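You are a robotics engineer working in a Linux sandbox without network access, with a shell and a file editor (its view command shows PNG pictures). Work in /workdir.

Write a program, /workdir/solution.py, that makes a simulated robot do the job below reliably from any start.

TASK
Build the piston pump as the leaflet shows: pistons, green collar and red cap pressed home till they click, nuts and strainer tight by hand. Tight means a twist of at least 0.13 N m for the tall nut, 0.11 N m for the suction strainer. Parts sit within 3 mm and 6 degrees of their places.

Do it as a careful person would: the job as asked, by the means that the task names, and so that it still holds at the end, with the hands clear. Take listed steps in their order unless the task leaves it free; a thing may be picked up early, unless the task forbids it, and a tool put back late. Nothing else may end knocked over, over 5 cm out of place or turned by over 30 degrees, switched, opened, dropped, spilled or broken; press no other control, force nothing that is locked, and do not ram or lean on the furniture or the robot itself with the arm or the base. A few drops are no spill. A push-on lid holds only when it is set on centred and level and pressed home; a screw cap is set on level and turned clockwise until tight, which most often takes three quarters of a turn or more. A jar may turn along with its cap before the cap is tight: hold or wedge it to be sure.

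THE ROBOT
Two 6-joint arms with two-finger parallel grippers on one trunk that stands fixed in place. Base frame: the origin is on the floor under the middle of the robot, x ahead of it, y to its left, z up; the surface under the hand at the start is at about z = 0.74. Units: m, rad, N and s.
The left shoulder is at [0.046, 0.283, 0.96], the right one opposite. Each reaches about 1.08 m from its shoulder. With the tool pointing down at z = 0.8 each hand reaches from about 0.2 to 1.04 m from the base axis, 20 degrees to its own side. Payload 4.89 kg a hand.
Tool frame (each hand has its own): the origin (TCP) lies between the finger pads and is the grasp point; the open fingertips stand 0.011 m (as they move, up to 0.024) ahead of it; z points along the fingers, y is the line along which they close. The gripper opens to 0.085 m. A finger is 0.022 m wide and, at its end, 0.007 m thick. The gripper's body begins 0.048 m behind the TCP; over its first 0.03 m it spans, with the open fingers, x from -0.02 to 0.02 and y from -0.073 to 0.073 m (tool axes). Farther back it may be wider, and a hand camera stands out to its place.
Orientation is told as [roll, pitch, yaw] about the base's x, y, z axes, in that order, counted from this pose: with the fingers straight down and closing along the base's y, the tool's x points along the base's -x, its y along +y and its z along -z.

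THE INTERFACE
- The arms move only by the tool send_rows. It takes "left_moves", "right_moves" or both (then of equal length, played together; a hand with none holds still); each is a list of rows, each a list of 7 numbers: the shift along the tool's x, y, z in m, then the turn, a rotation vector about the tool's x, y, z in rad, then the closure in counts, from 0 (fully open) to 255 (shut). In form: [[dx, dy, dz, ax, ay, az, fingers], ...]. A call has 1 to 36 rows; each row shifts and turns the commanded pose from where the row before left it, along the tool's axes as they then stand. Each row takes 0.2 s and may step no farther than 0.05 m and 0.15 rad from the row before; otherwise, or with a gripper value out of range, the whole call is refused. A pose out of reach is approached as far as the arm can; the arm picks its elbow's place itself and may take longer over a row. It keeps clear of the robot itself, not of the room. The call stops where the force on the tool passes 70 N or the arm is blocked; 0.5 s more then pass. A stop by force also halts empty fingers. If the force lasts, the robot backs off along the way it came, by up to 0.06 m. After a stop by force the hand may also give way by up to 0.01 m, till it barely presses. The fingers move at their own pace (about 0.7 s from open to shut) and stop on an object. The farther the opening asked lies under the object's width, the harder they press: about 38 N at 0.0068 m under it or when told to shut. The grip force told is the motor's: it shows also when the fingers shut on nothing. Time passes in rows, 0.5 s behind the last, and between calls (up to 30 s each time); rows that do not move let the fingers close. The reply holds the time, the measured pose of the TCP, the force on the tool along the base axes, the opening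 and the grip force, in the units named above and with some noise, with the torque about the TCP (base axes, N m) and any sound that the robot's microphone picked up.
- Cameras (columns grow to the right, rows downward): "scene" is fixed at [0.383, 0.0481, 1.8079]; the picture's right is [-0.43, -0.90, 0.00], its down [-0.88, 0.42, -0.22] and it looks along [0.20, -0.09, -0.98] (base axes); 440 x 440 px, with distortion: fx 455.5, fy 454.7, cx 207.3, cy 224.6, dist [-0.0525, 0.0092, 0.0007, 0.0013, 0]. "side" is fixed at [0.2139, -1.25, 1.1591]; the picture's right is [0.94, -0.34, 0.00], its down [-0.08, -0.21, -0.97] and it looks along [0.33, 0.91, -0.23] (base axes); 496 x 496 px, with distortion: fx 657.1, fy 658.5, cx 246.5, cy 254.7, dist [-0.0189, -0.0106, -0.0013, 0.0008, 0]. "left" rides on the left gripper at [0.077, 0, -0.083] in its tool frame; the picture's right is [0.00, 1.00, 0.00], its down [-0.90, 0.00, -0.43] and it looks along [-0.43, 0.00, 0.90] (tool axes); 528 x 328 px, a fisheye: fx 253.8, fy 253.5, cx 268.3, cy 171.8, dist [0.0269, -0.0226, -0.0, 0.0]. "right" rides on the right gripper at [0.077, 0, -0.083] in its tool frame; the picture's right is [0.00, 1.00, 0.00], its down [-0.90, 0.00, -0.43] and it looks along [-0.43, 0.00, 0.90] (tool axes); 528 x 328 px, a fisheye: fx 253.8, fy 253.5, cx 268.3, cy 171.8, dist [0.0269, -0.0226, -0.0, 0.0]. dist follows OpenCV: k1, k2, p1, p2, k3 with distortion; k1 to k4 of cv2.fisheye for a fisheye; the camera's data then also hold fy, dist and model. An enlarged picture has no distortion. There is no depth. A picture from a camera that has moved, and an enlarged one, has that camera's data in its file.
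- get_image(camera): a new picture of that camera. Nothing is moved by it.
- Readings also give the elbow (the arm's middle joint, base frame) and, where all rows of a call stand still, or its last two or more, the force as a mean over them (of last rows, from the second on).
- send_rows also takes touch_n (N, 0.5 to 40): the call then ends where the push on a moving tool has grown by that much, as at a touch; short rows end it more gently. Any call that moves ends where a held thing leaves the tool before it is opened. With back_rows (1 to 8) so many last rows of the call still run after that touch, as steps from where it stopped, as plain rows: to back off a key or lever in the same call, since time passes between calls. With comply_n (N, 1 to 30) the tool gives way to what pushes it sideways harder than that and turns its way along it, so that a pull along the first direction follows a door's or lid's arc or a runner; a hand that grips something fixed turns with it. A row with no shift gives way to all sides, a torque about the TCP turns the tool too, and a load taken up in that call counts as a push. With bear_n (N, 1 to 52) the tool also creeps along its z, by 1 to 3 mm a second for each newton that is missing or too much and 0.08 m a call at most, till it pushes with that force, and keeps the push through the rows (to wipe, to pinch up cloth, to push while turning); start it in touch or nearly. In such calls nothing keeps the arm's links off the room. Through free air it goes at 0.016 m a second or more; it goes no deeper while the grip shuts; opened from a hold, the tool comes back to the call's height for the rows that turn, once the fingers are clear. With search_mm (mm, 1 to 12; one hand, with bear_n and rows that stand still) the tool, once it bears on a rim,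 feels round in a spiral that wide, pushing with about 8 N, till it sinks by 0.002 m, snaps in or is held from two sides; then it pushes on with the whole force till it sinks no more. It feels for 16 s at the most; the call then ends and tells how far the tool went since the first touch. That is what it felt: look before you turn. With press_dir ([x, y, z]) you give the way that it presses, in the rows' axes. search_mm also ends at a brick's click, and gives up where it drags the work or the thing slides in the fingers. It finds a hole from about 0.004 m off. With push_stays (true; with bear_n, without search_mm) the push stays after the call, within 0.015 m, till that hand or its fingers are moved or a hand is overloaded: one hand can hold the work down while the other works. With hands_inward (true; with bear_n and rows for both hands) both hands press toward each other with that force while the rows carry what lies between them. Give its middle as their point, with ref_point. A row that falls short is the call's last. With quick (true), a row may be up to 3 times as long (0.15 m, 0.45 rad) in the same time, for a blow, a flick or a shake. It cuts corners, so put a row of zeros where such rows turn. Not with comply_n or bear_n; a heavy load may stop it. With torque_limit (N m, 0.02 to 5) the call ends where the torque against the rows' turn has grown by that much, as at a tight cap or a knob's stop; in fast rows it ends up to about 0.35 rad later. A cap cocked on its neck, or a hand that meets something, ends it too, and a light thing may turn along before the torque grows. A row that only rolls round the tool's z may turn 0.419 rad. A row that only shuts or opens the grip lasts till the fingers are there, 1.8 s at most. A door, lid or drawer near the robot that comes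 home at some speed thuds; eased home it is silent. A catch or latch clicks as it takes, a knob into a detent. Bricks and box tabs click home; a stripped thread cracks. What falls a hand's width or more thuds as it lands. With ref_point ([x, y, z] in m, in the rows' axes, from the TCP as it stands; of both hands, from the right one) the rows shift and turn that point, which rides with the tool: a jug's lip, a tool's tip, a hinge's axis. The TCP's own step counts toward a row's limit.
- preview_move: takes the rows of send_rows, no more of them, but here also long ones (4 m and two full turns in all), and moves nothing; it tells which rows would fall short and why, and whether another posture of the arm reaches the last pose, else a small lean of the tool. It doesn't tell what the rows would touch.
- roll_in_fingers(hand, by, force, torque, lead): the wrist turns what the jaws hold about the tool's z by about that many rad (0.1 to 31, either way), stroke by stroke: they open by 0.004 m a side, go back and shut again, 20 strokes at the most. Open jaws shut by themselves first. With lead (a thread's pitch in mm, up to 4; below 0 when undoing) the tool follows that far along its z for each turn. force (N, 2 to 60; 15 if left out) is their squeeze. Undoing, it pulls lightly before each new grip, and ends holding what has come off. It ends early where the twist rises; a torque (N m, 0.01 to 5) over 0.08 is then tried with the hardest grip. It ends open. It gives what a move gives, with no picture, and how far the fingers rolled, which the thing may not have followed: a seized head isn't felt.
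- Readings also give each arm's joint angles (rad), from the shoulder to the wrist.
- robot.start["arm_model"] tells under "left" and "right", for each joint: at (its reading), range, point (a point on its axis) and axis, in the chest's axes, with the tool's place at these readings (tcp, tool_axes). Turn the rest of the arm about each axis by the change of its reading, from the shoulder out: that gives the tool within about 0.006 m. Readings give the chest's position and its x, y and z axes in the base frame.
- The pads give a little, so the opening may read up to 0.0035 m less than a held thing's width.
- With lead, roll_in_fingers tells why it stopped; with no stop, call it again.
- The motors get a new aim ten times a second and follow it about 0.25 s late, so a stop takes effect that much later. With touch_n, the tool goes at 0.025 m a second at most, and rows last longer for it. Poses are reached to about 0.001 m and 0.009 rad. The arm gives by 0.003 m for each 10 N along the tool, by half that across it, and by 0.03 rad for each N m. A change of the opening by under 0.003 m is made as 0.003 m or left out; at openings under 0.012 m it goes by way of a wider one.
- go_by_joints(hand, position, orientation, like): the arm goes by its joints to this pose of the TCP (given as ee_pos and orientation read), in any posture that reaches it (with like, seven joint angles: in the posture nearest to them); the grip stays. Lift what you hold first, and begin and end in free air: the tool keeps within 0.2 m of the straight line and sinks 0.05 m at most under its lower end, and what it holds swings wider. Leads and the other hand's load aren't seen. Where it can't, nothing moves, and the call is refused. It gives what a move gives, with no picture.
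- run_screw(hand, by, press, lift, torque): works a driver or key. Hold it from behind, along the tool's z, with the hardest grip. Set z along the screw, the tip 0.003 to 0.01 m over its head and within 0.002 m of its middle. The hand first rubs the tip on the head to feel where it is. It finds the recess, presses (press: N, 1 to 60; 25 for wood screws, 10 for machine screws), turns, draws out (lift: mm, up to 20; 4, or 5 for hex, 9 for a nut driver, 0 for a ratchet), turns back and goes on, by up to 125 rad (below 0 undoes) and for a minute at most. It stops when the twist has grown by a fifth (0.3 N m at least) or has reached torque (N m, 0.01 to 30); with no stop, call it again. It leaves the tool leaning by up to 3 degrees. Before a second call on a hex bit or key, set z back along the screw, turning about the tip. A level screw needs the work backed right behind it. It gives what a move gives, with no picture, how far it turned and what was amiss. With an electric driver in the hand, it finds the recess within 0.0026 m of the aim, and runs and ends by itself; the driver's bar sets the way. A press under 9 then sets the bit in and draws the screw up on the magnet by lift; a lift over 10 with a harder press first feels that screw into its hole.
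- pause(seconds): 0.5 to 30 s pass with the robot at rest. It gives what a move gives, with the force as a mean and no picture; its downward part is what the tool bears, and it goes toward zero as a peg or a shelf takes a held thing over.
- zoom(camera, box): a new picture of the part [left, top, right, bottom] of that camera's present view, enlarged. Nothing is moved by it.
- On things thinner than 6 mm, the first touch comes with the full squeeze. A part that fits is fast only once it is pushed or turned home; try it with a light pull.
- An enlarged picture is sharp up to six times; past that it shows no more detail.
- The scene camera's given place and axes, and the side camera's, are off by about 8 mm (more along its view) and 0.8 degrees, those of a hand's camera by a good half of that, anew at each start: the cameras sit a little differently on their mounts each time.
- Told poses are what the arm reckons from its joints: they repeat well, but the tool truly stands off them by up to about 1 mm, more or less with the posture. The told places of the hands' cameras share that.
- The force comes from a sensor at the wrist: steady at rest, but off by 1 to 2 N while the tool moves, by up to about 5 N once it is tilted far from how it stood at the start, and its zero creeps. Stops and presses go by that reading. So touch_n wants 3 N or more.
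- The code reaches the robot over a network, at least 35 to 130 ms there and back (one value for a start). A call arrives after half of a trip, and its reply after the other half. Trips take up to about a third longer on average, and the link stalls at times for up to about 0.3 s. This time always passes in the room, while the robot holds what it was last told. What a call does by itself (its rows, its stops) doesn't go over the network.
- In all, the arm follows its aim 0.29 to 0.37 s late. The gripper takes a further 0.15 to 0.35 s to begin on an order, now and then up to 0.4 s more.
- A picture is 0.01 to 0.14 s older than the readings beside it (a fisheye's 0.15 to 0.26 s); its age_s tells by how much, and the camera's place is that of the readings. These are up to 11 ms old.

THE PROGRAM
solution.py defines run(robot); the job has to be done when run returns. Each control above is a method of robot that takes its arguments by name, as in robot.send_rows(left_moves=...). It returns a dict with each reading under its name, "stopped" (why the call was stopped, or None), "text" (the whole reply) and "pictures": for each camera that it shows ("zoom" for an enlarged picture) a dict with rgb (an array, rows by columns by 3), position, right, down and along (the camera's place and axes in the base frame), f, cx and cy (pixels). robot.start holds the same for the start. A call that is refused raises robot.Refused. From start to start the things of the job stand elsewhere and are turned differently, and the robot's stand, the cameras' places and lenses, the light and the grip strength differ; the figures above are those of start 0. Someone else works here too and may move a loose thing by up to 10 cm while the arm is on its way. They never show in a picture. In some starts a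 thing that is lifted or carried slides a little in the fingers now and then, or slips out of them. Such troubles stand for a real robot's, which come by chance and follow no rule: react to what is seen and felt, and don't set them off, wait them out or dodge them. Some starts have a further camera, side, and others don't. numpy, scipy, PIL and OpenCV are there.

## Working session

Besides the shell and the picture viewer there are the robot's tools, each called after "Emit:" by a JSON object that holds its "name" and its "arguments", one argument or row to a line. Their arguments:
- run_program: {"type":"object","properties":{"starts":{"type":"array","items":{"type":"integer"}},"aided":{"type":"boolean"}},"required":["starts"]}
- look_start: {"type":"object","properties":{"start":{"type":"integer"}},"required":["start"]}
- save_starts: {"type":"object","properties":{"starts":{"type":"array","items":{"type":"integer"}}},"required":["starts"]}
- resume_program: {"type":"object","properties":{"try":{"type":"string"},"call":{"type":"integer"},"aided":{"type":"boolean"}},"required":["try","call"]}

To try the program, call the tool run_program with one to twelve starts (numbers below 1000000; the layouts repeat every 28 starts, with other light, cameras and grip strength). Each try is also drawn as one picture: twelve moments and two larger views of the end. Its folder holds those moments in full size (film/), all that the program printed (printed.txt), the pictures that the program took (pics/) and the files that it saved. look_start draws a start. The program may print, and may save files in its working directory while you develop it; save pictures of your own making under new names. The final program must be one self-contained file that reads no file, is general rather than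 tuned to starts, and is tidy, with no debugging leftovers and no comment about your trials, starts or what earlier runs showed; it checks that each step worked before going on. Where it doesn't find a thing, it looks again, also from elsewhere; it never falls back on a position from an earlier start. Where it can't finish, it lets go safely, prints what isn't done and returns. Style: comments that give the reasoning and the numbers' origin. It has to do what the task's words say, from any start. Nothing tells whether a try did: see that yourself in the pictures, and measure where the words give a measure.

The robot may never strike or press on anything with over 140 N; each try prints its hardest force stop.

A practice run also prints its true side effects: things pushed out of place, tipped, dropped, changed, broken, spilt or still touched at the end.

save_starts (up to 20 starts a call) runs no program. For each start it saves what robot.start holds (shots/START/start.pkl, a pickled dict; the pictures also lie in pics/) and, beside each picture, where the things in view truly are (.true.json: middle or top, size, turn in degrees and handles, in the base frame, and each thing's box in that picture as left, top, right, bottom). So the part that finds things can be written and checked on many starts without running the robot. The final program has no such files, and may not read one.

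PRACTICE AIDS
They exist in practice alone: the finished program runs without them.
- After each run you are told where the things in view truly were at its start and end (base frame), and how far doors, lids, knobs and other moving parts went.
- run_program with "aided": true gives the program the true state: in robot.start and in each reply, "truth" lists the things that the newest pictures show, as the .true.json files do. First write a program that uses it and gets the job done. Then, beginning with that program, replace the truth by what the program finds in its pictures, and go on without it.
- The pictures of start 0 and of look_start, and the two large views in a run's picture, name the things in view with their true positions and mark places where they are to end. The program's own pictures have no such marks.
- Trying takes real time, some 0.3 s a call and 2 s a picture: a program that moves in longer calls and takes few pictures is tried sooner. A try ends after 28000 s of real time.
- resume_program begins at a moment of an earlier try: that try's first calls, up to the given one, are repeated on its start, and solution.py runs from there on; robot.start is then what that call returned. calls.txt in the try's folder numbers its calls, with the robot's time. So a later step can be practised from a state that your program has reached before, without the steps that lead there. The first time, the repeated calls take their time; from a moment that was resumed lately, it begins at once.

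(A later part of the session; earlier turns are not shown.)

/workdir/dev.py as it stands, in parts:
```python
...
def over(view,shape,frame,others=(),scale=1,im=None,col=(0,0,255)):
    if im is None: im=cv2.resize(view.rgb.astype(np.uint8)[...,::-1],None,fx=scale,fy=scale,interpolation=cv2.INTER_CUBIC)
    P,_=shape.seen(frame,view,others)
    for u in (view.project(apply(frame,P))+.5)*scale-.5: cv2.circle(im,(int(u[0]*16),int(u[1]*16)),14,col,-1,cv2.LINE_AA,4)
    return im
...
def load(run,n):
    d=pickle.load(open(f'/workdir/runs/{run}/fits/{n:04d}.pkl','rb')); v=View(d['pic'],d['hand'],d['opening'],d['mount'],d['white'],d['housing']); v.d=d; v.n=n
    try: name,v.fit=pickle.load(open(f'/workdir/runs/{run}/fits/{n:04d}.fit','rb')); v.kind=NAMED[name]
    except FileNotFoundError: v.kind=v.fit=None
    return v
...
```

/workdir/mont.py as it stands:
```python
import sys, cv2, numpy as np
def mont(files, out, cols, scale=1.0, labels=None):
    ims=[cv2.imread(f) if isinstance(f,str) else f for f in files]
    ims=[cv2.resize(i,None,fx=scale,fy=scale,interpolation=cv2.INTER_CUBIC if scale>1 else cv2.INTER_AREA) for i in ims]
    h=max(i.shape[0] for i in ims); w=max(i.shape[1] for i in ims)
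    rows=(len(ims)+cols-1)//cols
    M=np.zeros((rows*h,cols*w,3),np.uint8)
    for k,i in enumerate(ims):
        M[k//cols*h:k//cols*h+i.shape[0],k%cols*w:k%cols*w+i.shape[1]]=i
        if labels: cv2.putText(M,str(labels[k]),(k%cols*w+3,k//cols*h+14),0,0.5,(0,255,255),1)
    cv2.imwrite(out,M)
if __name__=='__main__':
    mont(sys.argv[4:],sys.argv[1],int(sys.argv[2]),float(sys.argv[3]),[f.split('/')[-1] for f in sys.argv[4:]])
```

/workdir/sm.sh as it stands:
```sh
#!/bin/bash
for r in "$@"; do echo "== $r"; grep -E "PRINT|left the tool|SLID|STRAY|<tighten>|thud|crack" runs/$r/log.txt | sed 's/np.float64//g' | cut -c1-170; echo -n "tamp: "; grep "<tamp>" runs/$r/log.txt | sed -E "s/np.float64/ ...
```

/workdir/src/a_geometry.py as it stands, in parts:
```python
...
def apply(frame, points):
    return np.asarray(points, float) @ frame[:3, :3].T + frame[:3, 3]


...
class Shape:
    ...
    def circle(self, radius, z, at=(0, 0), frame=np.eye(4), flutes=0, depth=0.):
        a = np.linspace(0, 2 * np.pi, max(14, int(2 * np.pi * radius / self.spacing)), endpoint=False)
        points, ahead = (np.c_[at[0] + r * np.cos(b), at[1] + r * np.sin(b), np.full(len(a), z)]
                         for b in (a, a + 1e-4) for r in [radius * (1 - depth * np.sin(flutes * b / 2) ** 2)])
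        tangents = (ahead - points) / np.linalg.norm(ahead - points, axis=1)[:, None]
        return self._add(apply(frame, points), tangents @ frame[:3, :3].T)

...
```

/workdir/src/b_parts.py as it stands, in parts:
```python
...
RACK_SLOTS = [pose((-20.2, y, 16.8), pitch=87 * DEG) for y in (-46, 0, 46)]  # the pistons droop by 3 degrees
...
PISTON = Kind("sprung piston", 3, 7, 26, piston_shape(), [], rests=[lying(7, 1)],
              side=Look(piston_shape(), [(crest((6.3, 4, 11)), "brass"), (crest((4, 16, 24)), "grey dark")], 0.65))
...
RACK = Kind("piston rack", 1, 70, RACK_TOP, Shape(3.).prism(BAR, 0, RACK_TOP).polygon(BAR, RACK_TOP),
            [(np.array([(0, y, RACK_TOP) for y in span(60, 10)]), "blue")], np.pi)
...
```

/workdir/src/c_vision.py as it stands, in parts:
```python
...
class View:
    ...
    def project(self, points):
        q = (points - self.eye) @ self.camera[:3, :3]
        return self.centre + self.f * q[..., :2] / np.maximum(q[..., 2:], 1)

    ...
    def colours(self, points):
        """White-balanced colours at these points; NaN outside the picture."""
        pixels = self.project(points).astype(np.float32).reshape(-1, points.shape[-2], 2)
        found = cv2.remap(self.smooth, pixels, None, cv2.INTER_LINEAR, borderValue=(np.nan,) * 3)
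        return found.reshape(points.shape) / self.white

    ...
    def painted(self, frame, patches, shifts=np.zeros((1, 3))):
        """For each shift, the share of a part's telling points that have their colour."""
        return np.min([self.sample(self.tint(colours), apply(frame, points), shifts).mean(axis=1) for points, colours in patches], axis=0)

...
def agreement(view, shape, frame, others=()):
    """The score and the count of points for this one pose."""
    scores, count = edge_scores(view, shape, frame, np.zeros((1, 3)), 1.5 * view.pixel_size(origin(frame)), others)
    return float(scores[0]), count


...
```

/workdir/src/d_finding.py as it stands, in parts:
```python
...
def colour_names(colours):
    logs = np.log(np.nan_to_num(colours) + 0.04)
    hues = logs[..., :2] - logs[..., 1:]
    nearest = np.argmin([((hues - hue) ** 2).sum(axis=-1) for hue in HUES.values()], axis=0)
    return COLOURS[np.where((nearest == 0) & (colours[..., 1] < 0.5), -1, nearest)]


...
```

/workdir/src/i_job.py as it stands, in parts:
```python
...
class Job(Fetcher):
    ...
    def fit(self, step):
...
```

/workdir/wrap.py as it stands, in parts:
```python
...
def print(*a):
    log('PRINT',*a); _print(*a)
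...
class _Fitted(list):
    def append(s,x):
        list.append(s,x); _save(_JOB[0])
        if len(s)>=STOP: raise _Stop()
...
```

Emit:
{"name": "run_program", "arguments": {
  "starts": [51,55]
}}

```text
start 51: the program ran to its end; ended at 1373 s after 647 calls; force stops 0; side effects: none; picture: runs/035_start51/film.png
truly, at the start (base frame, m): main bearing middle [0.907, -0.068, 0.746], turned 135.0 degrees; camshaft middle [0.721, -0.542, 0.772], turned 91.0 degrees; cam bearing middle [0.578, -0.203, 0.747], turned -96.0 degrees; pump element middle [0.605, -0.123, 0.753], turned -164.0 degrees; transfer tube middle [0.634, -0.464, 0.755], turned -78.0 degrees; pump element middle [0.788, -0.076, 0.753], turned -145.0 degrees; transfer tube middle [0.909, -0.241, 0.755], turned -87.0 degrees; pump element middle [0.726, -0.022, 0.753], turned -152.0 degrees; transfer tube middle [0.598, -0.432, 0.755], turned 74.0 degrees; collector ring middle [0.667, -0.672, 0.755], turned 101.0 degrees; sprung piston middle [0.835, 0.066, 0.758], turned -90.0 degrees; tall nut middle [0.703, -0.382, 0.77], turned -90.0 degrees; sprung piston middle [0.835, 0.02, 0.758], turned -90.0 degrees; tall nut middle [0.779, -0.427, 0.762], turned -94.0 degrees; sprung piston middle [0.835, -0.026, 0.758], turned -90.0 degrees; tall nut middle [0.733, -0.464, 0.762], turned -89.0 degrees
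truly, at the end (base frame, m): main bearing middle [0.735, -0.215, 0.773], turned 119.0 degrees; camshaft middle [0.721, -0.542, 0.772], turned 91.0 degrees; cam bearing middle [0.578, -0.203, 0.747], turned -96.0 degrees; pump element middle [0.786, -0.215, 0.787], turned 168.0 degrees; transfer tube middle [0.634, -0.464, 0.755], turned -78.0 degrees; pump element middle [0.71, -0.17, 0.787], turned -42.0 degrees; transfer tube middle [0.909, -0.241, 0.755], turned -87.0 degrees; pump element middle [0.709, -0.259, 0.787], turned 50.0 degrees; transfer tube middle [0.598, -0.432, 0.755], turned 74.0 degrees; collector ring middle [0.667, -0.672, 0.755], turned 101.0 degrees; sprung piston middle [0.835, 0.066, 0.758], turned -90.0 degrees; tall nut middle [0.703, -0.382, 0.77], turned -90.0 degrees; sprung piston middle [0.717, -0.183, 0.788], turned -149.0 degrees; tall nut middle [0.779, -0.427, 0.762], turned -94.0 degrees; sprung piston middle [0.771, -0.215, 0.788], turned -90.0 degrees; tall nut middle [0.733, -0.464, 0.762], turned -89.0 degrees
Attempt 1: the sprung piston is not in the fingers as it should be.
Given up: no sprung piston was found.
Not done: sprung piston, camshaft, cam bearing, green collar, transfer tube, transfer tube, transfer tube, collector ring, tall nut, tall nut, tall nut, red cap, suction strainer.
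fitted 6 calls 647 real 1192

start 55: the program ran to its end; ended at 1399 s after 787 calls; force stops 0; side effects: none; picture: runs/035_start55/film.png
truly, at the start (base frame, m): main bearing middle [0.58, -0.066, 0.746], turned -83.0 degrees; camshaft middle [0.805, -0.368, 0.772], turned -139.0 degrees; cam bearing middle [0.614, 0.022, 0.747], turned -122.0 degrees; pump element middle [0.713, -0.008, 0.753], turned 146.0 degrees; transfer tube middle [0.616, -0.593, 0.755], turned 4.0 degrees; pump element middle [0.693, -0.084, 0.753], turned -141.0 degrees; transfer tube middle [0.515, -0.3, 0.755], turned 166.0 degrees; pump element middle [0.607, 0.092, 0.753], turned 163.0 degrees; transfer tube middle [0.819, -0.272, 0.755], turned 15.0 degrees; collector ring middle [0.895, -0.648, 0.755], turned 122.0 degrees; sprung piston middle [0.785, 0.066, 0.758], turned -90.0 degrees; tall nut middle [0.723, -0.392, 0.762], turned -81.0 degrees; sprung piston middle [0.785, 0.02, 0.758], turned -90.0 degrees; tall nut middle [0.68, -0.422, 0.762], turned -112.0 degrees; sprung piston middle [0.785, -0.026, 0.758], turned -90.0 degrees; tall nut middle [0.726, -0.441, 0.762], turned -89.0 degrees
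truly, at the end (base frame, m): main bearing middle [0.685, -0.215, 0.773], turned 142.0 degrees; camshaft middle [0.685, -0.217, 0.789], turned -89.0 degrees; cam bearing middle [0.685, -0.217, 0.788], turned -152.0 degrees; pump element middle [0.66, -0.259, 0.787], turned 58.0 degrees; transfer tube middle [0.664, -0.253, 0.808], turned 34.0 degrees; pump element middle [0.736, -0.215, 0.787], turned -171.0 degrees; transfer tube middle [0.663, -0.177, 0.808], turned 166.0 degrees; pump element middle [0.66, -0.171, 0.787], turned -55.0 degrees; transfer tube middle [0.729, -0.215, 0.808], turned 15.0 degrees; collector ring middle [0.686, -0.216, 0.829], turned -90.0 degrees; sprung piston middle [0.668, -0.246, 0.788], turned 149.0 degrees; tall nut middle [0.632, -0.226, 0.833], turned 50.0 degrees; sprung piston middle [0.667, -0.184, 0.788], turned 30.0 degrees; tall nut middle [0.713, -0.263, 0.833], turned -1.0 degrees; sprung piston middle [0.721, -0.215, 0.788], turned -90.0 degrees; tall nut middle [0.713, -0.167, 0.833], turned 23.0 degrees
Attempt 1: the main bearing is not in the fingers as it should be.
Attempt 1: the pump element is no longer where it was.
The pump is built.
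fitted 19 calls 787 real 1747
```

```bash
cd /workdir && ./sm.sh 035_start51 035_start55; grep -n "PRINT\|checkpoint" runs/035_start51/log.txt | head -20; cat lg.sh
```

```text
== 035_start51
215  right=29 c=255 | t364 at[ 60.8 230.4 142.8   2.  -17.    0.1] err[ 60.3 231.4  51.4] F[-0.2  0.3 -0.1] Tq[-0.02 -0.04 -0.01] w0.0 f32.0 || heard: thud / stopped in r
PRINT Attempt 1: the sprung piston is not in the fingers as it should be.
   STRAY@[231, 234, 237] sprung piston 11s q 0.38 middle [ -2.8  47.2 110.5] tilt 143
   STRAY@[240, 243, 246] sprung piston 10s q 0.24 middle [-25.   -3.   88.4] tilt 30
   STRAY@[249, 252, 255] sprung piston 10s q 0.26 middle [-48.5  -4.8 108.5] tilt 35
   STRAY@[266, 269, 272] sprung piston 8s q 0.15 middle [-58.3  43.2  76.5] tilt 37
   STRAY@[275, 278, 281] sprung piston 9s q 0.42 middle [-56.9 -21.3  87.9] tilt 176
   STRAY@[284, 287, 290] sprung piston 10s q 0.35 middle [10.9 34.7 93.6] tilt 91
   STRAY@[302, 305, 308] sprung piston 9s q 0.32 middle [ -5.9 -39.3 107.5] tilt 144
   STRAY@[311, 314, 317] sprung piston 9s q 0.34 middle [-46.2 -10.9  77.4] tilt 149
   STRAY@[395, 398, 401] sprung piston 10s q 0.20 middle [-24.9  25.8  43.8] tilt 33
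   STRAY@[404, 407, 410] sprung piston 10s q 0.21 middle [-64.8 -25.9  71.5] tilt 2
   STRAY@[413, 416, 419] sprung piston 10s q 0.38 middle [27.5  9.6 46.9] tilt 177
   STRAY@[425, 428, 431] sprung piston 10s q 0.36 middle [  7.1  54.5 113.1] tilt 145
   STRAY@[434, 437, 440] sprung piston 10s q 0.33 middle [-22.1  -7.5  73.9] tilt 163
   STRAY@[446, 449, 452] sprung piston 9s q 0.32 middle [ -2.1 -37.1 106.4] tilt 144
   STRAY@[472, 475, 478] sprung piston 9s q 0.29 middle [ 256.3 -624.7   16.6] tilt 179
   STRAY@[525, 528, 531] sprung piston 9s q 0.32 middle [ -1.7 -37.6 106.6] tilt 143
   STRAY@[534, 537, 540] sprung piston 9s NONE
   STRAY@[543, 546, 549] sprung piston 10s q 0.38 middle [  4.  -59.  115.4] tilt 159
   STRAY@[561, 564, 567] sprung piston 9s q 0.36 middle [-25.6  23.   41.1] tilt 89
   STRAY@[570, 573, 576] sprung piston 10s q 0.23 middle [-65.  -24.4  72.8] tilt 1
   STRAY@[579, 582, 585] sprung piston 10s q 0.37 middle [31.6  8.7 48.9] tilt 161
   STRAY@[591, 594, 597] sprung piston 10s q 0.35 middle [  6.6  54.4 113. ] tilt 146
   STRAY@[600, 603, 606] sprung piston 9s q 0.21 middle [-23.9  -4.   85.1] tilt 56
PRINT Given up: no sprung piston was found.
PRINT Not done: sprung piston, camshaft, cam bearing, green collar, transfer tube, transfer tube, transfer tube, collector ring, tall nut, tall nut, tall nut, red cap, su
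tamp: bearingmain:-2.9: elementpump:-3.0: elementpump:-3.0: elementpump:-2.8: pistonsprung:-0.3:S pistonsprung:0.2:S 
== 035_start55
77  right=14 c=255 | t145 at[-78.1 111.6 140.9  11.3   0.    0.3] err[-78.2 111.5  71.2] F[ 0.2 -0.2  0.1] Tq[0.04 0.04 0.  ] w0.0 f1.7 || stopped in row 7 (right hand): 
PRINT Attempt 1: the main bearing is not in the fingers as it should be.
PRINT Attempt 1: the pump element is no longer where it was.
   held@167 pump element kept 0.13 SLID [ -3.92   0.01 -40.53  -0.09  -5.89   0.01] from [ -5.78   0.01 -36.4   -0.09   0.11  -0.  ] score 0.66
   <tighten> ((1.04), (38.53))
   <tighten> ((0.82), (38.32))
   <tighten> ((0.47), (37.97))
   <tighten> ((0.02), (38.56))
   <tighten> ((0.03), (38.35))
   <tighten> ((0.06), (38.03))
   <tighten> ((0.39), (18.89))
PRINT The pump is built.
tamp: bearingmain:-1.5: elementpump:-1.4: elementpump:-1.5: elementpump:-1.4: pistonsprung:0.5:S pistonsprung:0.2:S pistonsprung:-0.3:S camshaft:-1.2: bearingcam:-1.2: collargreen:0.2:S tubetransfer:-0.4: tubetransfer:-0.2: tubetransfer:-0.4: ringcollector:0.3: capred:-1.1:S 
79:==== checkpoint 0 call 66 real 120s
109:==== checkpoint 1 call 87 real 152s
147:==== checkpoint 2 call 115 real 197s
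185:==== checkpoint 3 call 143 real 244s
224:==== checkpoint 4 call 172 real 289s
258:==== checkpoint 5 call 198 real 333s
281:PRINT Attempt 1: the sprung piston is not in the fingers as it should be.
486:==== checkpoint 6 call 376 real 670s
830:PRINT Given up: no sprung piston was found.
833:PRINT Not done: sprung piston, camshaft, cam bearing, green collar, transfer tube, transfer tube, transfer tube, collector ring, tall nut, tall nut, tall nut, red cap, suction strainer.
#!/bin/bash
# lg.sh run from to  (checkpoints)
sed -n "/checkpoint $2 /,/checkpoint $3 /p" /workdir/runs/$1/log.txt | grep -v -E "^[0-9]+ (pause|zoom)" | sed -E -e 's/(left|right) joints allow[^]]*\]//' -e "s/EXTRA \[\(.(left|right)(_mean| joints).*//" -e 's/send_rows //' -e 's/the force on the tool changed by as much as was asked; the commanded pose now lies on the row.s line, as far along as the tool got/TOUCH/' -e 's/; the commanded pose is now the measured one//' -e 's/ \((left|right) hand\)//' -e 's/ +/ /g' -e 's/\[ /[/g' -e 's/ \]/]/g' -e 's/\|\| *$//' | cut -c1-${W:-260}
```

View /workdir/runs/035_start51/film.png

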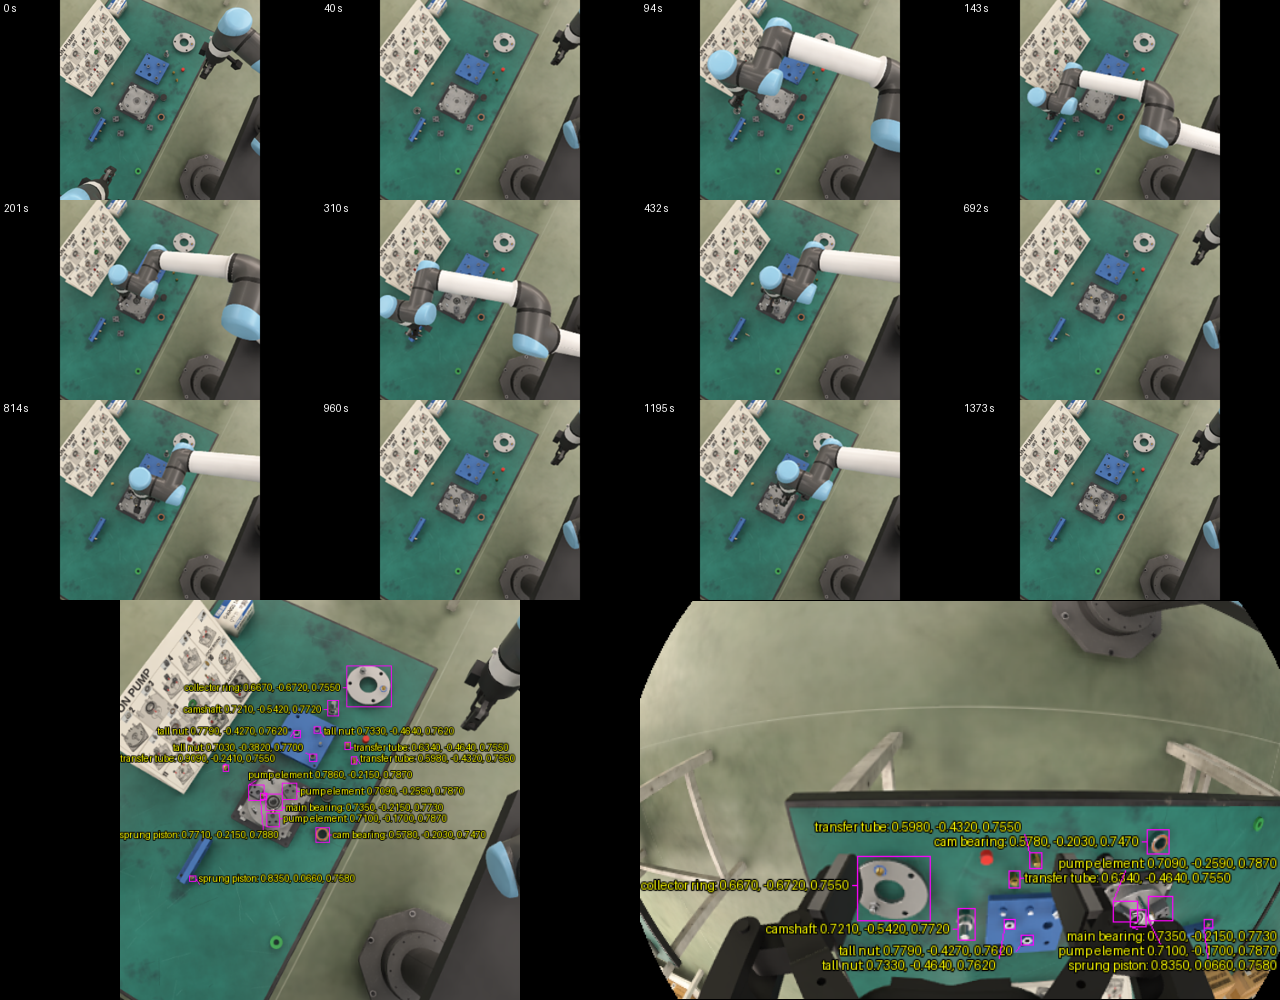

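```bash
cd /workdir && sed -n 225,330p runs/035_start51/log.txt | cut -c1-200; echo ...; sed -n 440,520p runs/035_start51/log.txt | cut -c1-160
```

```text
173  right=24 c=255 | t299 at[-26.2   1.2 167.3   0.1   0.1  -0.3] err[ 0.2  1.  -0.2] F[ 0.  -0.5 -0.2] Tq[ 0.07 -0.03 -0.01] w0.0 f32.3 || 
174  right=1 c=0 | t301 at[-26.2   1.2 167.2   0.1   0.2  -0.3] err[ 0.1  0.5 -0.2] F[ 0.1 -0.2  0.1] Tq[ 0.04 -0.01  0.  ] w85.1 f0.2 || 
175 pause seconds=0.5 || 
176 zoom camera=right box=[172, 78, 355, 261] EXTRA [('2.63 times; it has an f, cx and cy of its own', '')]
   housing moved [-0.2   0.01  0.02]
177  right=6 c=0 | t304 at[ -8.3   0.4 319.9   0.1   0.1  -0.3] err[-0.3  0.4 -0.1] F[ 0.3 -0.4 -0.6] Tq[ 0.05  0.03 -0.01] w85.1 f0.1 || 
178 pause seconds=0.5 || 
179 zoom camera=right box=[164, 9, 368, 213] EXTRA [('2.10 times; it has an f, cx and cy of its own', '')]
   <plan> ('sprung piston', 'right', array([  0.19, -17.  ,   0.  ]), None)
180  right=9 c=0 | t308 at[ 48.7 196.4 156.7   0.1  15.4  -0.1] err[-0.   0.4 -0.4] F[ 0.3 -0.4  0.1] Tq[ 0.04  0.01 -0.01] w85.1 f0.0 || 
181 pause seconds=0.5 || 
182 zoom camera=right box=[220, 152, 378, 309] EXTRA [('2.87 times; it has an f, cx and cy of its own', '')]
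   fit@182 piston rack q 0.73 in housing [107.8 235.2  -0.    0.    0.   -0. ] tilt 0
   <plan> ('sprung piston', 'right', array([  0.02, -17.  ,   0.  ]), None)
183  right=1 c=189 | t312 at[ 48.7 196.2 156.6   0.1  15.4  -0.1] err[-0.   0.1 -0.4] F[ 0.2 -0.2  0.2] Tq[-0.01  0.   -0.01] w22.0 f0.0 || 
184  right=9 c=189 | t314 at[ 73.6 189.4  51.4   0.1 -17.    0.2] err[-0.1  0.2 -0.1] F[-0.2  0.3  0.6] Tq[-0.03 -0.01  0.  ] w22.0 f0.1 || 
185  right=1 c=189 | t315 at[ 73.6 189.4  51.2   0.1 -17.    0.2] err[-0.1  0.2 -0.3] F[0.2 0.  0.5] Tq[0.   0.04 0.01] w22.0 f0.0 || 
186  right=6 touch_n=5.0 c=189 | t317 at[ 78.9 189.8  35.1   0.1 -17.    0.2] err[0.2 0.6 0. ] F[-0.4  0.2  0.2] Tq[-0.02 -0.05  0.01] w22.0 f0.0 || 
187  right=1 c=255 | t319 at[ 78.9 189.7  34.6   0.1 -16.9   0.2] err[ 0.2  0.5 -0.5] F[-0.4 -0.1  0.2] Tq[-0.01 -0.02  0.02] w14.0 f39.6 || 
188  right=6 touch_n=10 c=255 | t321 at[ 62.5 189.4  34.4   0.1 -17.    0.2] err[0.7 0.2 0.2] F[-0.2  0.4 -0.4] Tq[-0.03 -0.05 -0.01] w14.0 f40.2 || 
   <grasp> ('sprung piston', array([   2.97,   -0.07,  -20.09, -179.29,   75.98, -179.18]))
189  right=13 c=255 | t324 at[ -1.7   0.4  92.1   0.1 -13.8  -0. ] err[0.  0.4 0.4] F[ 0.1  0.1 -0.2] Tq[ 0.02  0.01 -0.01] w14.0 f40.1 || 
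190  right=1 c=255 | t325 at[ -1.5   0.5  67.3   0.1 -13.9  -0. ] err[0.2 0.5 0.6] F[-0.1  0.1  0. ] Tq[ 0.   -0.02  0.  ] w14.0 f39.8 || 
191  right=12 touch_n=7 c=255 | t328 at[ 14.8   0.6  66.2   0.1 -13.7  -0. ] err[-0.5  0.6 -0.5] F[-3.1  0.1  0. ] Tq[-0.02  0.04 -0.01] w14.0 f39.9 || 
   <insert> ('sprung piston', 0.5)
192  right=1 c=192 | t330 at[ 16.    0.1  66.2   0.1 -13.7  -0. ] err[ 0.7  0.1 -0.5] F[0.  0.2 0.1] Tq[-0.03 -0.01 -0.01] w20.6 f0.1 || 
193  right=1 c=192 | t331 at[ 11.3   0.8  82.6   0.1 -13.7  -0. ] err[ 0.2  0.9 -0.8] F[-0.3  0.2 -0.4] Tq[ 0.   -0.06  0.  ] w20.6 f0.1 || 
194  right=2 c=192 | t332 at[ 6.8  0.2 85.  -0.1 -5.  -0. ] err[-0.1  0.2 -0.1] F[ 0.7  0.4 -0.3] Tq[-0.05  0.07 -0.01] w20.6 f0.0 || 
195  right=1 c=255 | t333 at[ 7.2  0.1 85.2  0.  -5.  -0. ] err[0.3 0.1 0.1] F[ 0.4  0.5 -0.2] Tq[-0.06  0.04  0.01] w0.0 f32.0 || 
196  right=6 touch_n=5.0 c=255 | t335 at[ 7.5  0.2 67.   0.  -5.  -0. ] err[ 0.6  0.2 -0.1] F[ 0.  -0.3  0.5] Tq[ 0.04 -0.01  0.  ] w0.0 f31.9 || 
197  right=14 touch_n=25 c=255 | t338 at[11.7  0.7 67.1  0.  -4.1 -0. ] err[-15.2   0.7   0. ] F[-4.1 -0.8  1.6] Tq[-0.03 -0.01 -0.01] w0.0 f29.9 || heard: snap / stopped in row 11 (right hand): the f
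198  right=1 c=255 | t339 at[ 7.8 -0.1 67.   0.  -5.9  0.1] err[ 0.9 -0.1 -0.1] F[ 0.1 -0.1  0.3] Tq[0.04 0.   0.  ] w0.0 f32.8 || 
   <tamp> ('sprung piston', -0.3, 'snap')
==== checkpoint 5 call 198 real 333s
199  right=5 c=255 | t341 at[-26.8   0.3 167.    0.   -0.3  -0.1] err[-0.4  0.1 -0.5] F[0.  0.  0.5] Tq[ 0.01 -0.01  0.  ] w0.0 f32.4 || 
200  right=1 c=0 | t343 at[-26.8   0.3 167.1   0.   -0.2  -0.1] err[-0.2  0.  -0.2] F[ 0.2 -0.2  0.1] Tq[ 0.04  0.01 -0.01] w85.1 f0.1 || 
201 pause seconds=0.5 || 
202 zoom camera=right box=[172, 77, 355, 260] EXTRA [('2.63 times; it has an f, cx and cy of its own', '')]
   housing moved [ 0.53  0.01 -0.01]
203  right=6 c=0 | t346 at[ -8.   -0.2 320.1   0.   -0.2  -0.1] err[-0.  -0.2  0.1] F[ 0.2  0.1 -0.3] Tq[-0.01  0.01 -0.01] w85.1 f0.1 || 
204 pause seconds=0.5 || 
205 zoom camera=right box=[164, 8, 367, 212] EXTRA [('2.11 times; it has an f, cx and cy of its own', '')]
   <plan> ('sprung piston', 'right', array([  0.02, -17.  ,   0.  ]), None)
206  right=9 c=0 | t350 at[ 45.8 197.1 158.1   0.   15.6  -0.2] err[ 0.   0.6 -1.3] F[ 0.2 -0.4  0. ] Tq[ 0.03 -0.01 -0.02] w85.1 f0.0 || 
207 pause seconds=0.5 || 
208 zoom camera=right box=[221, 153, 378, 310] EXTRA [('2.87 times; it has an f, cx and cy of its own', '')]
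   fit@208 piston rack q 0.73 in housing [107.1 235.   -0.    0.1   0.   -0. ] tilt 0
   <plan> ('sprung piston', 'right', array([  0.05, -17.  ,  -0.  ]), None)
209  right=1 c=189 | t354 at[ 45.8 196.9 158.5   0.   15.6  -0.1] err[ 0.   0.3 -0.6] F[ 0.3  0.1 -0.3] Tq[-0.04  0.02  0.  ] w22.0 f0.1 || 
210  right=9 c=189 | t356 at[ 72.9 234.3  51.2   0.  -16.7  -0. ] err[-0.  -0.6 -0.3] F[-0.2 -0.2  0.3] Tq[ 0.05 -0.03  0.02] w22.0 f0.2 || 
211  right=1 c=189 | t357 at[ 73.  234.4  51.3   0.  -16.7   0.1] err[ 0.1 -0.5 -0.2] F[-0.2  0.1  0.4] Tq[ 0.01 -0.03  0.01] w22.0 f0.1 || 
212  right=6 touch_n=5.0 c=189 | t359 at[ 78.7 234.1  34.8   0.  -16.7   0.1] err[ 0.7 -0.8 -0.3] F[-0.1  0.   0.5] Tq[ 0.   -0.01  0.02] w22.0 f0.1 || 
213  right=1 c=255 | t361 at[ 78.6 234.4  35.1   0.  -16.7   0.1] err[ 0.6 -0.5  0. ] F[-0.3  1.4  0.6] Tq[ 0.02 -0.01  0.02] w14.0 f39.8 || 
214  right=6 touch_n=10 c=255 | t363 at[ 61.9 234.6  33.9   0.  -16.9   0.1] err[ 0.9 -0.3 -0.3] F[-0.3  0.   0. ] Tq[ 0.02 -0.04  0.  ] w14.0 f39.7 || 
   <grasp> ('sprung piston', array([   2.64,   -0.03,  -19.62, -179.54,   76.33, -179.58]))
215  right=29 c=255 | t364 at[ 60.8 230.4 142.8   2.  -17.    0.1] err[ 60.3 231.4  51.4] F[-0.2  0.3 -0.1] Tq[-0.02 -0.04 -0.01] w0.0 f32.0 || heard: thud / stopped in row 6 (right hand): the held th
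PRINT Attempt 1: the sprung piston is not in the fingers as it should be.
216  right=3 c=255 | t366 at[ 60.7 230.3 142.8   2.1 -17.    0.1] err[-0.1 -0.1  0. ] F[-0.3  0.1  0. ] Tq[ 0.   -0.04  0.  ] w0.0 f31.9 || 
217  right=6 c=255 | t368 at[ 40.  222.5 320.1   0.    0.1  -0.1] err[ 0.1 -0.2  0.1] F[ 0.3  0.  -0.5] Tq[ 0.01  0.03 -0.01] w0.0 f32.1 || 
218  right=1 c=0 | t370 at[ 39.9 222.6 319.9   0.    0.1  -0.1] err[-0.1  0.1 -0.2] F[ 0.3  0.2 -0.2] Tq[-0.02  0.03 -0.01] w85.1 f0.0 || 
219 pause seconds=0.5 || 
220 zoom camera=right box=[169, 17, 371, 219] EXTRA [('2.16 times; it has an f, cx and cy of its own', '')]
   <survey> (array([ 61., 230.]), [('sprung piston', np.float64(0.67), array([ 55., 235.,   7.]), 91)])
221  right=23 c=0 | t377 at[-334.4 -334.6  308.1    0.1   -0.1    0.2] err[ 0.   0.3 -1.5] F[ 0.   0.5 -0.6] Tq[-0.07 -0.02  0.01] w85.1 f0.0 || 
222  left=21 c=0 | t382 at[ 58.7 298.8 322.4  -0.3   0.1  -0. ] err[ 0.1 -0.9  0. ] F[ 0.1  0.3 -0.2] Tq[-0.03  0.02  0.  ] w85.1 f0.2 || 
223 pause seconds=0.5 || 
224 zoom camera=left box=[165, 29, 370, 234] EXTRA [('2.17 times; it has an f, cx and cy of its own', '')]
   <survey> (array([100, 300]), [('sprung piston', np.float64(0.82), array([ 54., 234.,   4.]), 91)])
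   arrivals@224 vs 41 []
225  left=21 c=0 | t389 at[-333.4  766.2  312.4   -0.3    0.1   -0. ] err[ 0.6 -0.2  0.4] F[-0.4  0.  -0.4] Tq[ 0.01 -0.05 -0.01] w85.1 f0.0 || 
226  right=20 c=0 | t394 at[ 59.8  80.  319.2   0.1   0.    0.1] err[-0.1 -0.  -0.8] F[-0.2  0.  -0.5] Tq[ 0.   -0.06  0.  ] w85.1 f0.0 || 
227 pause seconds=0.5 || 
228 zoom camera=right box=[164, 29, 365, 229] EXTRA [('2.22 times; it has an f, cx and cy of its own', '')]
   <survey> (array([100,  80]), [('sprung piston', np.float64(0.82), array([ 54., 234.,   4.]), 91)])
   arrivals@228 vs 48 [array([196., 164.]), array([ 83., 110.]), array([76., 28.])]
229  right=6 c=0 | t397 at[-11.3  39.9 177.    0.1   0.5  -0. ] err[-0.2  0.2 -0.3] F[-0.1  0.3 -0.4] Tq[-0.05 -0.04  0.  ] w85.1 f0.2 || 
230 pause seconds=0.5 || 
231 zoom camera=right box=[207, 113, 319, 225] EXTRA [('4.55 times; it has an f, cx and cy of its own', '')]
232  right=15 c=0 | t402 at[  3.8  64.1 175.9 -80.   -2.5  -0.1] err[ 0.6  0.2 -0.2] F[ 0.1 -0.1 -0.1] Tq[ 0.01 -0.02  0.  ] w85.1 f0.0 || 
233 pause seconds=0.5 || 
234 zoom camera=right box=[207, 113, 319, 225] EXTRA [('4.55 times; it has an f, cx and cy of its own', '')]
235  right=29 c=0 | t410 at[  3.1  15.5 175.5  80.   -2.3   0.2] err[ 0.2  0.3 -0.6] F[ 0.3  0.1 -0.1] Tq[-0.03  0.01  0.  ] w85.1 f0.0 || 
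236 pause seconds=0.5 || 
237 zoom camera=right box=[207, 113, 319, 225] EXTRA [('4.55 times; it has an f, cx and cy of its own', '')]
   STRAY@[231, 234, 237] sprung piston 11s q 0.38 middle [ -2.8  47.2 110.5] tilt 143
238  right=15 c=0 | t426 at[-39.8 -22.1 177.6  -0.1   0.4   0.2] err[-0.4  0.1  0.3] F[ 0.1  0.  -0.4] Tq[0.02 0.   0.  ] w85.1 f0.1 || 
239 pause seconds=0.5 || 
240 zoom camera=right box=[207, 113, 319, 225] EXTRA [('4.55 times; it has an f, cx and cy of its own', '')]
241  right=15 c=0 | t431 at[-24.6   2.3 175.8 -79.9  -2.3  -0.1] err[ 0.3  0.3 -0.3] F[-0.1 -0.2 -0.7] Tq[ 0.02 -0.05  0.  ] w85.1 f0.0 || 
242 pause seconds=0.5 || 
243 zoom camera=right box=[207, 113, 319, 225] EXTRA [('4.55 times; it has an f, cx and cy of its own', '')]
244  right=29 c=0 | t439 at[-25.3 -46.4 176.1  79.9  -2.4  -0.1] err[ 0.   0.3 -0. ] F[-0.3 -0.1 -0.4] Tq[ 0.01 -0.07 -0.02] w85.1 f0.0 || 
245 pause seconds=0.5 || 
246 zoom camera=right box=[208, 113, 320, 224] EXTRA [('4.56 times; it has an f, cx and cy of its own', '')]
   STRAY@[240, 243, 246] sprung piston 10s q 0.24 middle [-25.   -3.   88.4] tilt 30
247  right=15 c=0 | t454 at[-79.  -19.6 177.3   0.2   0.4  -0.2] err[0.1 0.3 0. ] F[ 0.4 -0.7 -0.5] Tq[0.11 0.04 0.  ] w85.1 f0.0 || 
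248 pause seconds=0.5 || 
249 zoom camera=right box=[207, 112, 319, 224] EXTRA [('4.55 times; it has an f, cx and cy of its own', '')]
250  right=15 c=0 | t459 at[-64.5   4.1 176.4 -79.9  -2.3  -0.2] err[ 0.2 -0.2  0.3] F[ 0.1 -0.1 -0.2] Tq[ 0.01 -0.02  0.  ] w85.1 f0.0 || 
251 pause seconds=0.5 || 
252 zoom camera=right box=[208, 113, 319, 225] EXTRA [('4.56 times; it has an f, cx and cy of its own', '')]
253  right=29 c=0 | t466 at[-64.9 -44.1 175.6  79.9  -2.7  -0.1] err[ 0.2  0.3 -0.5] F[-0.4  0.6 -0.7] Tq[-0.09 -0.07 -0.02] w85.1 f0.0 || 
254 pause seconds=0.5 || 
255 zoom camera=right box=[208, 112, 320, 224] EXTRA [('4.55 times; it has an f, cx and cy of its own', '')]
   STRAY@[249, 252, 255] sprung piston 10s q 0.26 middle [-48.5  -4.8 108.5] tilt 35
256  right=15 c=0 | t481 at[-334.5 -334.2  310.2   -0.1    0.    -0.2] err[-0.1  0.7  0.6] F[ 0.1  0.4 -0.4] Tq[-0.06  0.01 -0.01] w85.1 f0.0 || 
...
342  left=16 c=0 | t696 at[ -8.3 449.6 322.3  -0.3   0.3  -0. ] err[ 0.5 -0.4 -0.1] F[-0.5  0.1  0. ] Tq[-0.02 -0.06 -0.01] w85.1 f0.0 || 
343 pause seconds=0.5 || 
344 zoom camera=left box=[163, 9, 371, 217] EXTRA [('2.05 times; it has an f, cx and cy of its own', '')]
   <survey> (array([  0, 450]), [('sprung piston', np.float64(0.82), array([ 54., 234.,   4.]), 91)])
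345  left=16 c=0 | t701 at[-334.   766.4  311.8   -0.3    0.     0.1] err[ 0.   0.  -0.2] F[ 0.  -0.2 -0.5] Tq[ 0.03  0.03 -0.01] w85.1 f0.1 || 
346  right=15 c=0 | t705 at[  60.3 -150.2  319.7   -0.    -0.1   -0.2] err[ 0.3 -0.2 -0.3] F[-0.1  0.3 -0.4] Tq[-0.05 -0.02 -0.01] w85.1 f0.0 || 
347 pause seconds=0.5 || 
348 zoom camera=right box=[176, 104, 357, 285] EXTRA [('2.61 times; it has an f, cx and cy of its own', '')]
   <survey> (array([ 230, -150]), [('sprung piston', np.float64(0.82), array([ 54., 234.,   4.]), 91)])
349  right=6 c=0 | t708 at[  -8.2 -300.3  320.1   -0.    -0.1   -0.1] err[-0.2 -0.3  0.1] F[ 0.1  0.7 -0.5] Tq[-0.09  0.02  0.  ] w85.1 f0.1 || 
350 pause seconds=0.5 || 
351 zoom camera=right box=[164, 9, 367, 212] EXTRA [('2.11 times; it has an f, cx and cy of its own', '')]
   <survey> (array([   0, -300]), [('sprung piston', np.float64(0.82), array([ 54., 234.,   4.]), 91)])
352  right=5 c=0 | t711 at[  60.4 -420.3  320.2   -0.1    0.1    0.1] err[ 0.3 -0.3  0.2] F[ 0.3  0.5 -0.2] Tq[-0.07  0.04  0.  ] w85.1 f0.0 || 
353 pause seconds=0.5 || 
354 zoom camera=right box=[176, 105, 356, 285] EXTRA [('2.63 times; it has an f, cx and cy of its own', '')]
   <survey> (array([ 230, -420]), [('sprung piston', np.float64(0.82), array([ 54., 234.,   4.]), 91)])
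355  right=4 c=0 | t714 at[  -8.1 -500.3  319.9   -0.1    0.    -0. ] err[-0.2 -0.3 -0.1] F[ 0.1  0.5 -0.6] Tq[-0.07  0.01  0.  ] w85.1 f0.1 || 
356 pause seconds=0.5 || 
357 zoom camera=right box=[163, 9, 367, 213] EXTRA [('2.10 times; it has an f, cx and cy of its own', '')]
   <survey> (array([   0, -500]), [('sprung piston', np.float64(0.82), array([ 54., 234.,   4.]), 91)])
   <plan> ('sprung piston', 'right', array([ 4.08,  0.  , -0.  ]), array([ 28.49, 275.21,   7.  ,   0.  ,  90.  , 179.98]))
358  right=28 c=0 | t722 at[ 53.  233.8  91.3   4.1  -0.1  -0.1] err[-0.5 -0.2 -0.3] F[ 0.2  0.6 -0.3] Tq[-0.08  0.01  0.01] w85.1 f0.0 || 
359 pause seconds=0.5 || 
360 zoom camera=right box=[210, 111, 316, 217] EXTRA [('4.82 times; it has an f, cx and cy of its own', '')]
   fit@360 sprung piston q 0.78 in housing [ 64.2 234.7   7.   -0.1  89.  180. ] tilt 91
   <plan> ('sprung piston', 'right', array([179.84, -13.  ,  -0.  ]), None)
361  right=1 c=189 | t726 at[ 52.9 233.8  91.4   4.1  -0.1  -0.1] err[-0.5 -0.2 -0.2] F[0.4 0.3 0. ] Tq[-0.04  0.04  0.  ] w21.7 f0.0 || 
362  right=36 c=189 | t734 at[ 75.1 234.3  43.  179.7 -12.9   0.1] err[-0.5 -0.3  0.4] F[0.4 0.  0. ] Tq[0.   0.04 0.  ] w21.7 f0.0 || 
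363  right=1 c=189 | t735 at[ 75.2 234.4  42.2 179.7 -12.8   0.1] err[-0.4 -0.2 -0.4] F[ 0.6  0.1 -0.2] Tq[-0.01  0.07 -0.01] w21.7 f0.1 || 
364  right=6 touch_n=5.0 c=189 | t737 at[ 71.9 235.   25.6 179.7 -12.8   0.1] err[ 0.1  0.4 -0.3] F[ 0.5 -0.1 -0.3] Tq[0.   0.07 0.  ] w21.7 f0.2 || 
365  right=1 c=255 | t738 at[  71.2  234.6   25.6 -179.9  -13.    -0.2] err[-0.6 -0.  -0.3] F[ 0.5  0.2 -0.3] Tq[-0.04  0.05  0.  ] w13.6 f39.9 || 
   <grasp> ('sprung piston', array([   3.37,    0.  ,  -19.88, -179.76,   76.17, -179.91]))
366  right=17 c=255 | t743 at[  1.7  -2.8  91.7 120.2 -13.9   0. ] err[ 0.6 -1.   0.2] F[ 0.   0.3 -0.6] Tq[-0.05  0.   -0.01] w13.6 f39.7 || 
367  right=1 c=255 | t744 at[  1.2  -2.7  66.3 120.2 -13.9   0. ] err[ 0.1 -0.9 -0.2] F[ 0.2  0.5 -0.6] Tq[-0.07  0.02  0.02] w13.6 f39.6 || 
368  right=1 c=255 | t745 at[  1.8  -1.7  66.3 119.7 -13.9   0. ] err[ 0.7  0.1 -0.2] F[0.7 0.7 0.1] Tq[-0.12  0.08  0.03] w13.6 f40.1 || 
369  right=12 touch_n=7 c=255 | t748 at[ -6.9  13.1  66.6 119.7 -13.9   0. ] err[0.5 0.1 0.1] F[ 0.2 -0.4 -0.8] Tq[-0.05  0.08  0.03] w13.6 f40.0 || 
   <insert> ('sprung piston', 0.2)
370  right=1 c=192 | t749 at[ -6.9  13.2  66.6 120.2 -13.9   0. ] err[0.5 0.2 0.1] F[ 0.4  0.4 -0.4] Tq[-0.05  0.05  0.  ] w20.6 f0.1 || 
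371  right=1 c=192 | t750 at[ -5.3   9.5  83.6 120.2 -13.9   0. ] err[0.1 0.1 0.2] F[ 0.1  0.4 -0.2] Tq[-0.07  0.03 -0.02] w20.6 f0.0 || 
372  right=2 c=192 | t751 at[ -2.9   6.4  85.6 120.3  -4.9  -0.1] err[0.7 0.1 0.5] F[ 0.2  0.3 -0.5] Tq[-0.05  0.02  0.  ] w20.6 f0.0 || 
373  right=1 c=255 | t753 at[ -2.8   6.5  85.6 120.3  -4.9  -0.1] err[0.6 0.2 0.4] F[-0.2  0.2 -0.4] Tq[-0.05 -0.04  0.  ] w0.0 f32.1 || 
374  right=7 touch_n=5.0 c=255 | t755 at[ -3.3   5.8  67.2 120.3  -4.9  -0.1] err[ 0.3 -0.5  0.1] F[ 0.6 -0.2 -0.1] Tq[0.04 0.08 0.01] w0.0 f32.6 || 
375  right=14 touch_n=25 c=255 | t758 at[ -6.    9.4  68.1 120.   -4.   -0.1] err[  7.4 -13.9   1. ] F[ 2.5 -5.  -0.2] Tq[-0.16  0.    0.01] w0.0 f29.7 || heard
376  right=1 c=255 | t759 at[ -3.2   7.8  66.4 120.   -5.8   0.4] err[ 0.4  1.5 -0.7] F[ 0.3  0.4 -0.2] Tq[-0.07  0.04  0.  ] w0.0 f32.2 || 
   <tamp> ('sprung piston', 0.2, 'snap')
==== checkpoint 6 call 376 real 670s
377  right=26 c=255 | t765 at[-26.5  -0.6 167.1  -0.1  -0.2   0.1] err[-0.1 -0.8 -0.4] F[ 0.4  0.1 -0.2] Tq[-0.02  0.05 -0.02] w0.0 f32.7 || 
378  right=1 c=0 | t767 at[-26.5  -0.6 167.2  -0.1  -0.2   0.1] err[-0.  -0.4 -0.1] F[ 0.5  0.3 -0.3] Tq[-0.03  0.05 -0.02] w85.1 f0.1 || 
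379 pause seconds=0.5 || 
380 zoom camera=right box=[173, 77, 356, 260] EXTRA [('2.63 times; it has an f, cx and cy of its own', '')]
   housing moved [-0.26  0.47 -0.03]
381  right=6 c=0 | t770 at[ -8.4  -1.  319.6  -0.1  -0.2   0.1] err[-0.4 -1.  -0.4] F[ 0.5  0.5 -0.8] Tq[-0.07  0.06 -0.01] w85.1 f0.1 || 
382 pause seconds=0.5 || 
383 zoom camera=right box=[163, 8, 367, 212] EXTRA [('2.09 times; it has an f, cx and cy of its own', '')]
384  right=1 c=0 | t772 at[-16.   -1.4 319.8  -0.1  -0.3   0.1] err[ 0.4 -0.5 -0.2] F[ 0.5 -0.2 -0.2] Tq[0.04 0.06 0.01] w85.1 f0.0 || 
385 pause seconds=0.5 || 
386 zoom camera=right box=[163, 8, 367, 211] EXTRA [('2.09 times; it has an f, cx and cy of its own', '')]
   <survey> (array([-8., -1.]), [])
387  right=1 c=0 | t775 at[ -8.4   0.3 319.7  -0.1  -0.2   0.1] err[-0.4  0.3 -0.3] F[ 0.4  0.5 -0.3] Tq[-0.08  0.05  0.  ] w85.1 f0.2 || 
388 pause seconds=0.5 || 
389 zoom camera=right box=[163, 8, 366, 212] EXTRA [('2.11 times; it has an f, cx and cy of its own', '')]
   <survey> (array([0, 0]), [])
   arrivals@389 vs 383 []
390  right=5 c=0 | t778 at[-118.4   79.3  320.7   -0.1    0.1   -0.1] err[-0.4 -0.6  0.7] F[ 0.6  0.3 -0.4] Tq[-0.02  0.06  0.  ] w85.1 f0.1 || 
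391 pause seconds=0.5 || 
392 zoom camera=right box=[164, 9, 367, 213] EXTRA [('2.11 times; it has an f, cx and cy of its own', '')]
   <survey> (array([-110,   80]), [])
   arrivals@392 vs 51 [array([188., 414.]), array([108., 402.]), array([190., 494.]), array([154., 487.]), array([103., 502.]), array([225., 499.])]
393  right=6 c=0 | t781 at[-58.7  22.6 177.5  -0.    0.5  -0.1] err[-0.1  0.1  0.2] F[0.4 0.2 0.3] Tq[-0.05  0.05 -0.02] w85.1 f0.1 || 
394 pause seconds=0.5 || 
395 zoom camera=right box=[208, 113, 319, 225] EXTRA [('4.56 times; it has an f, cx and cy of its own', '')]
396  right=15 c=0 | t786 at[-44.6  47.1 176.2 -79.8  -2.2  -0.1] err[-0.4  0.4  0.1] F[ 0.4 -0.2 -0.1] Tq[0.02 0.05 0.  ] w85.1 f0.0 || 
397 pause seconds=0.5 || 
398 zoom camera=right box=[208, 114, 320, 225] EXTRA [('4.57 times; it has an f, cx and cy of its own', '')]
399  right=29 c=0 | t794 at[-44.5  -1.7 176.1  80.1  -2.5   0.1] err[ 0.1  0.3 -0. ] F[ 0.3 -0.1 -0.3] Tq[0.01 0.03 0.01] w85.1 f0.0 || 
400 pause seconds=0.5 || 
401 zoom camera=right box=[207, 112, 319, 224] EXTRA [('4.55 times; it has an f, cx and cy of its own', '')]
   STRAY@[395, 398, 401] sprung piston 10s q 0.20 middle [-24.9  25.8  43.8] tilt 33
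402  right=15 c=0 | t809 at[-68.7 -34.5 176.8   0.2   0.5  -0. ] err[ 0.1 -0.3 -0.5] F[ 0.2  0.2 -0.4] Tq[-0.03  0.03  0.01] w85.1 f0.0 || 
403 pause seconds=0.5 || 
```

```bash
cd /workdir && cat > t41.py <<'EOF'
from dev import *
import re
ims=[]
for n in (182,208):
    v=load('035_start51',n); im=over(v,RACK.shape,v.fit.frame if hasattr(v.fit,'frame') else v.fit)
    f=v.fit.frame if hasattr(v.fit,'frame') else v.fit
    for slot in RACK_SLOTS:
        pts=apply(f@slot,PISTON.side.patches[0][0])
        print(n,v.painted(f@slot,PISTON.side.patches[:1]),np.unique(colour_names(v.colours(pts[None])[0]),return_counts=True),agreement(v,PISTON.side.shape,f@slot,[(RACK.shape,f)]))
        for u in v.project(pts): cv2.circle(im,(int(u[0]),int(u[1])),1,(255,0,255),-1)
    ims.append(im)
cv2.imwrite('v/t41.png',np.hstack(ims))
EOF
python3 t41.py
```

```text
182 [0.88] (array(['brass', 'grey'], dtype='<U6'), array([16,  2])) (0.41341933608055115, 139)
182 [0.98] (array(['brass'], dtype='<U6'), array([18])) (0.37187275290489197, 139)
182 [0.] (array(['dark'], dtype='<U6'), array([18])) (0.03878384456038475, 139)
208 [0.] (array(['blue'], dtype='<U6'), array([18])) (0.12122457474470139, 139)
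208 [0.94] (array(['brass', 'orange'], dtype='<U6'), array([17,  1])) (0.41957372426986694, 139)
208 [0.23] (array(['brass', 'dark'], dtype='<U6'), array([ 4, 14])) (0.06305799633264542, 139)
```

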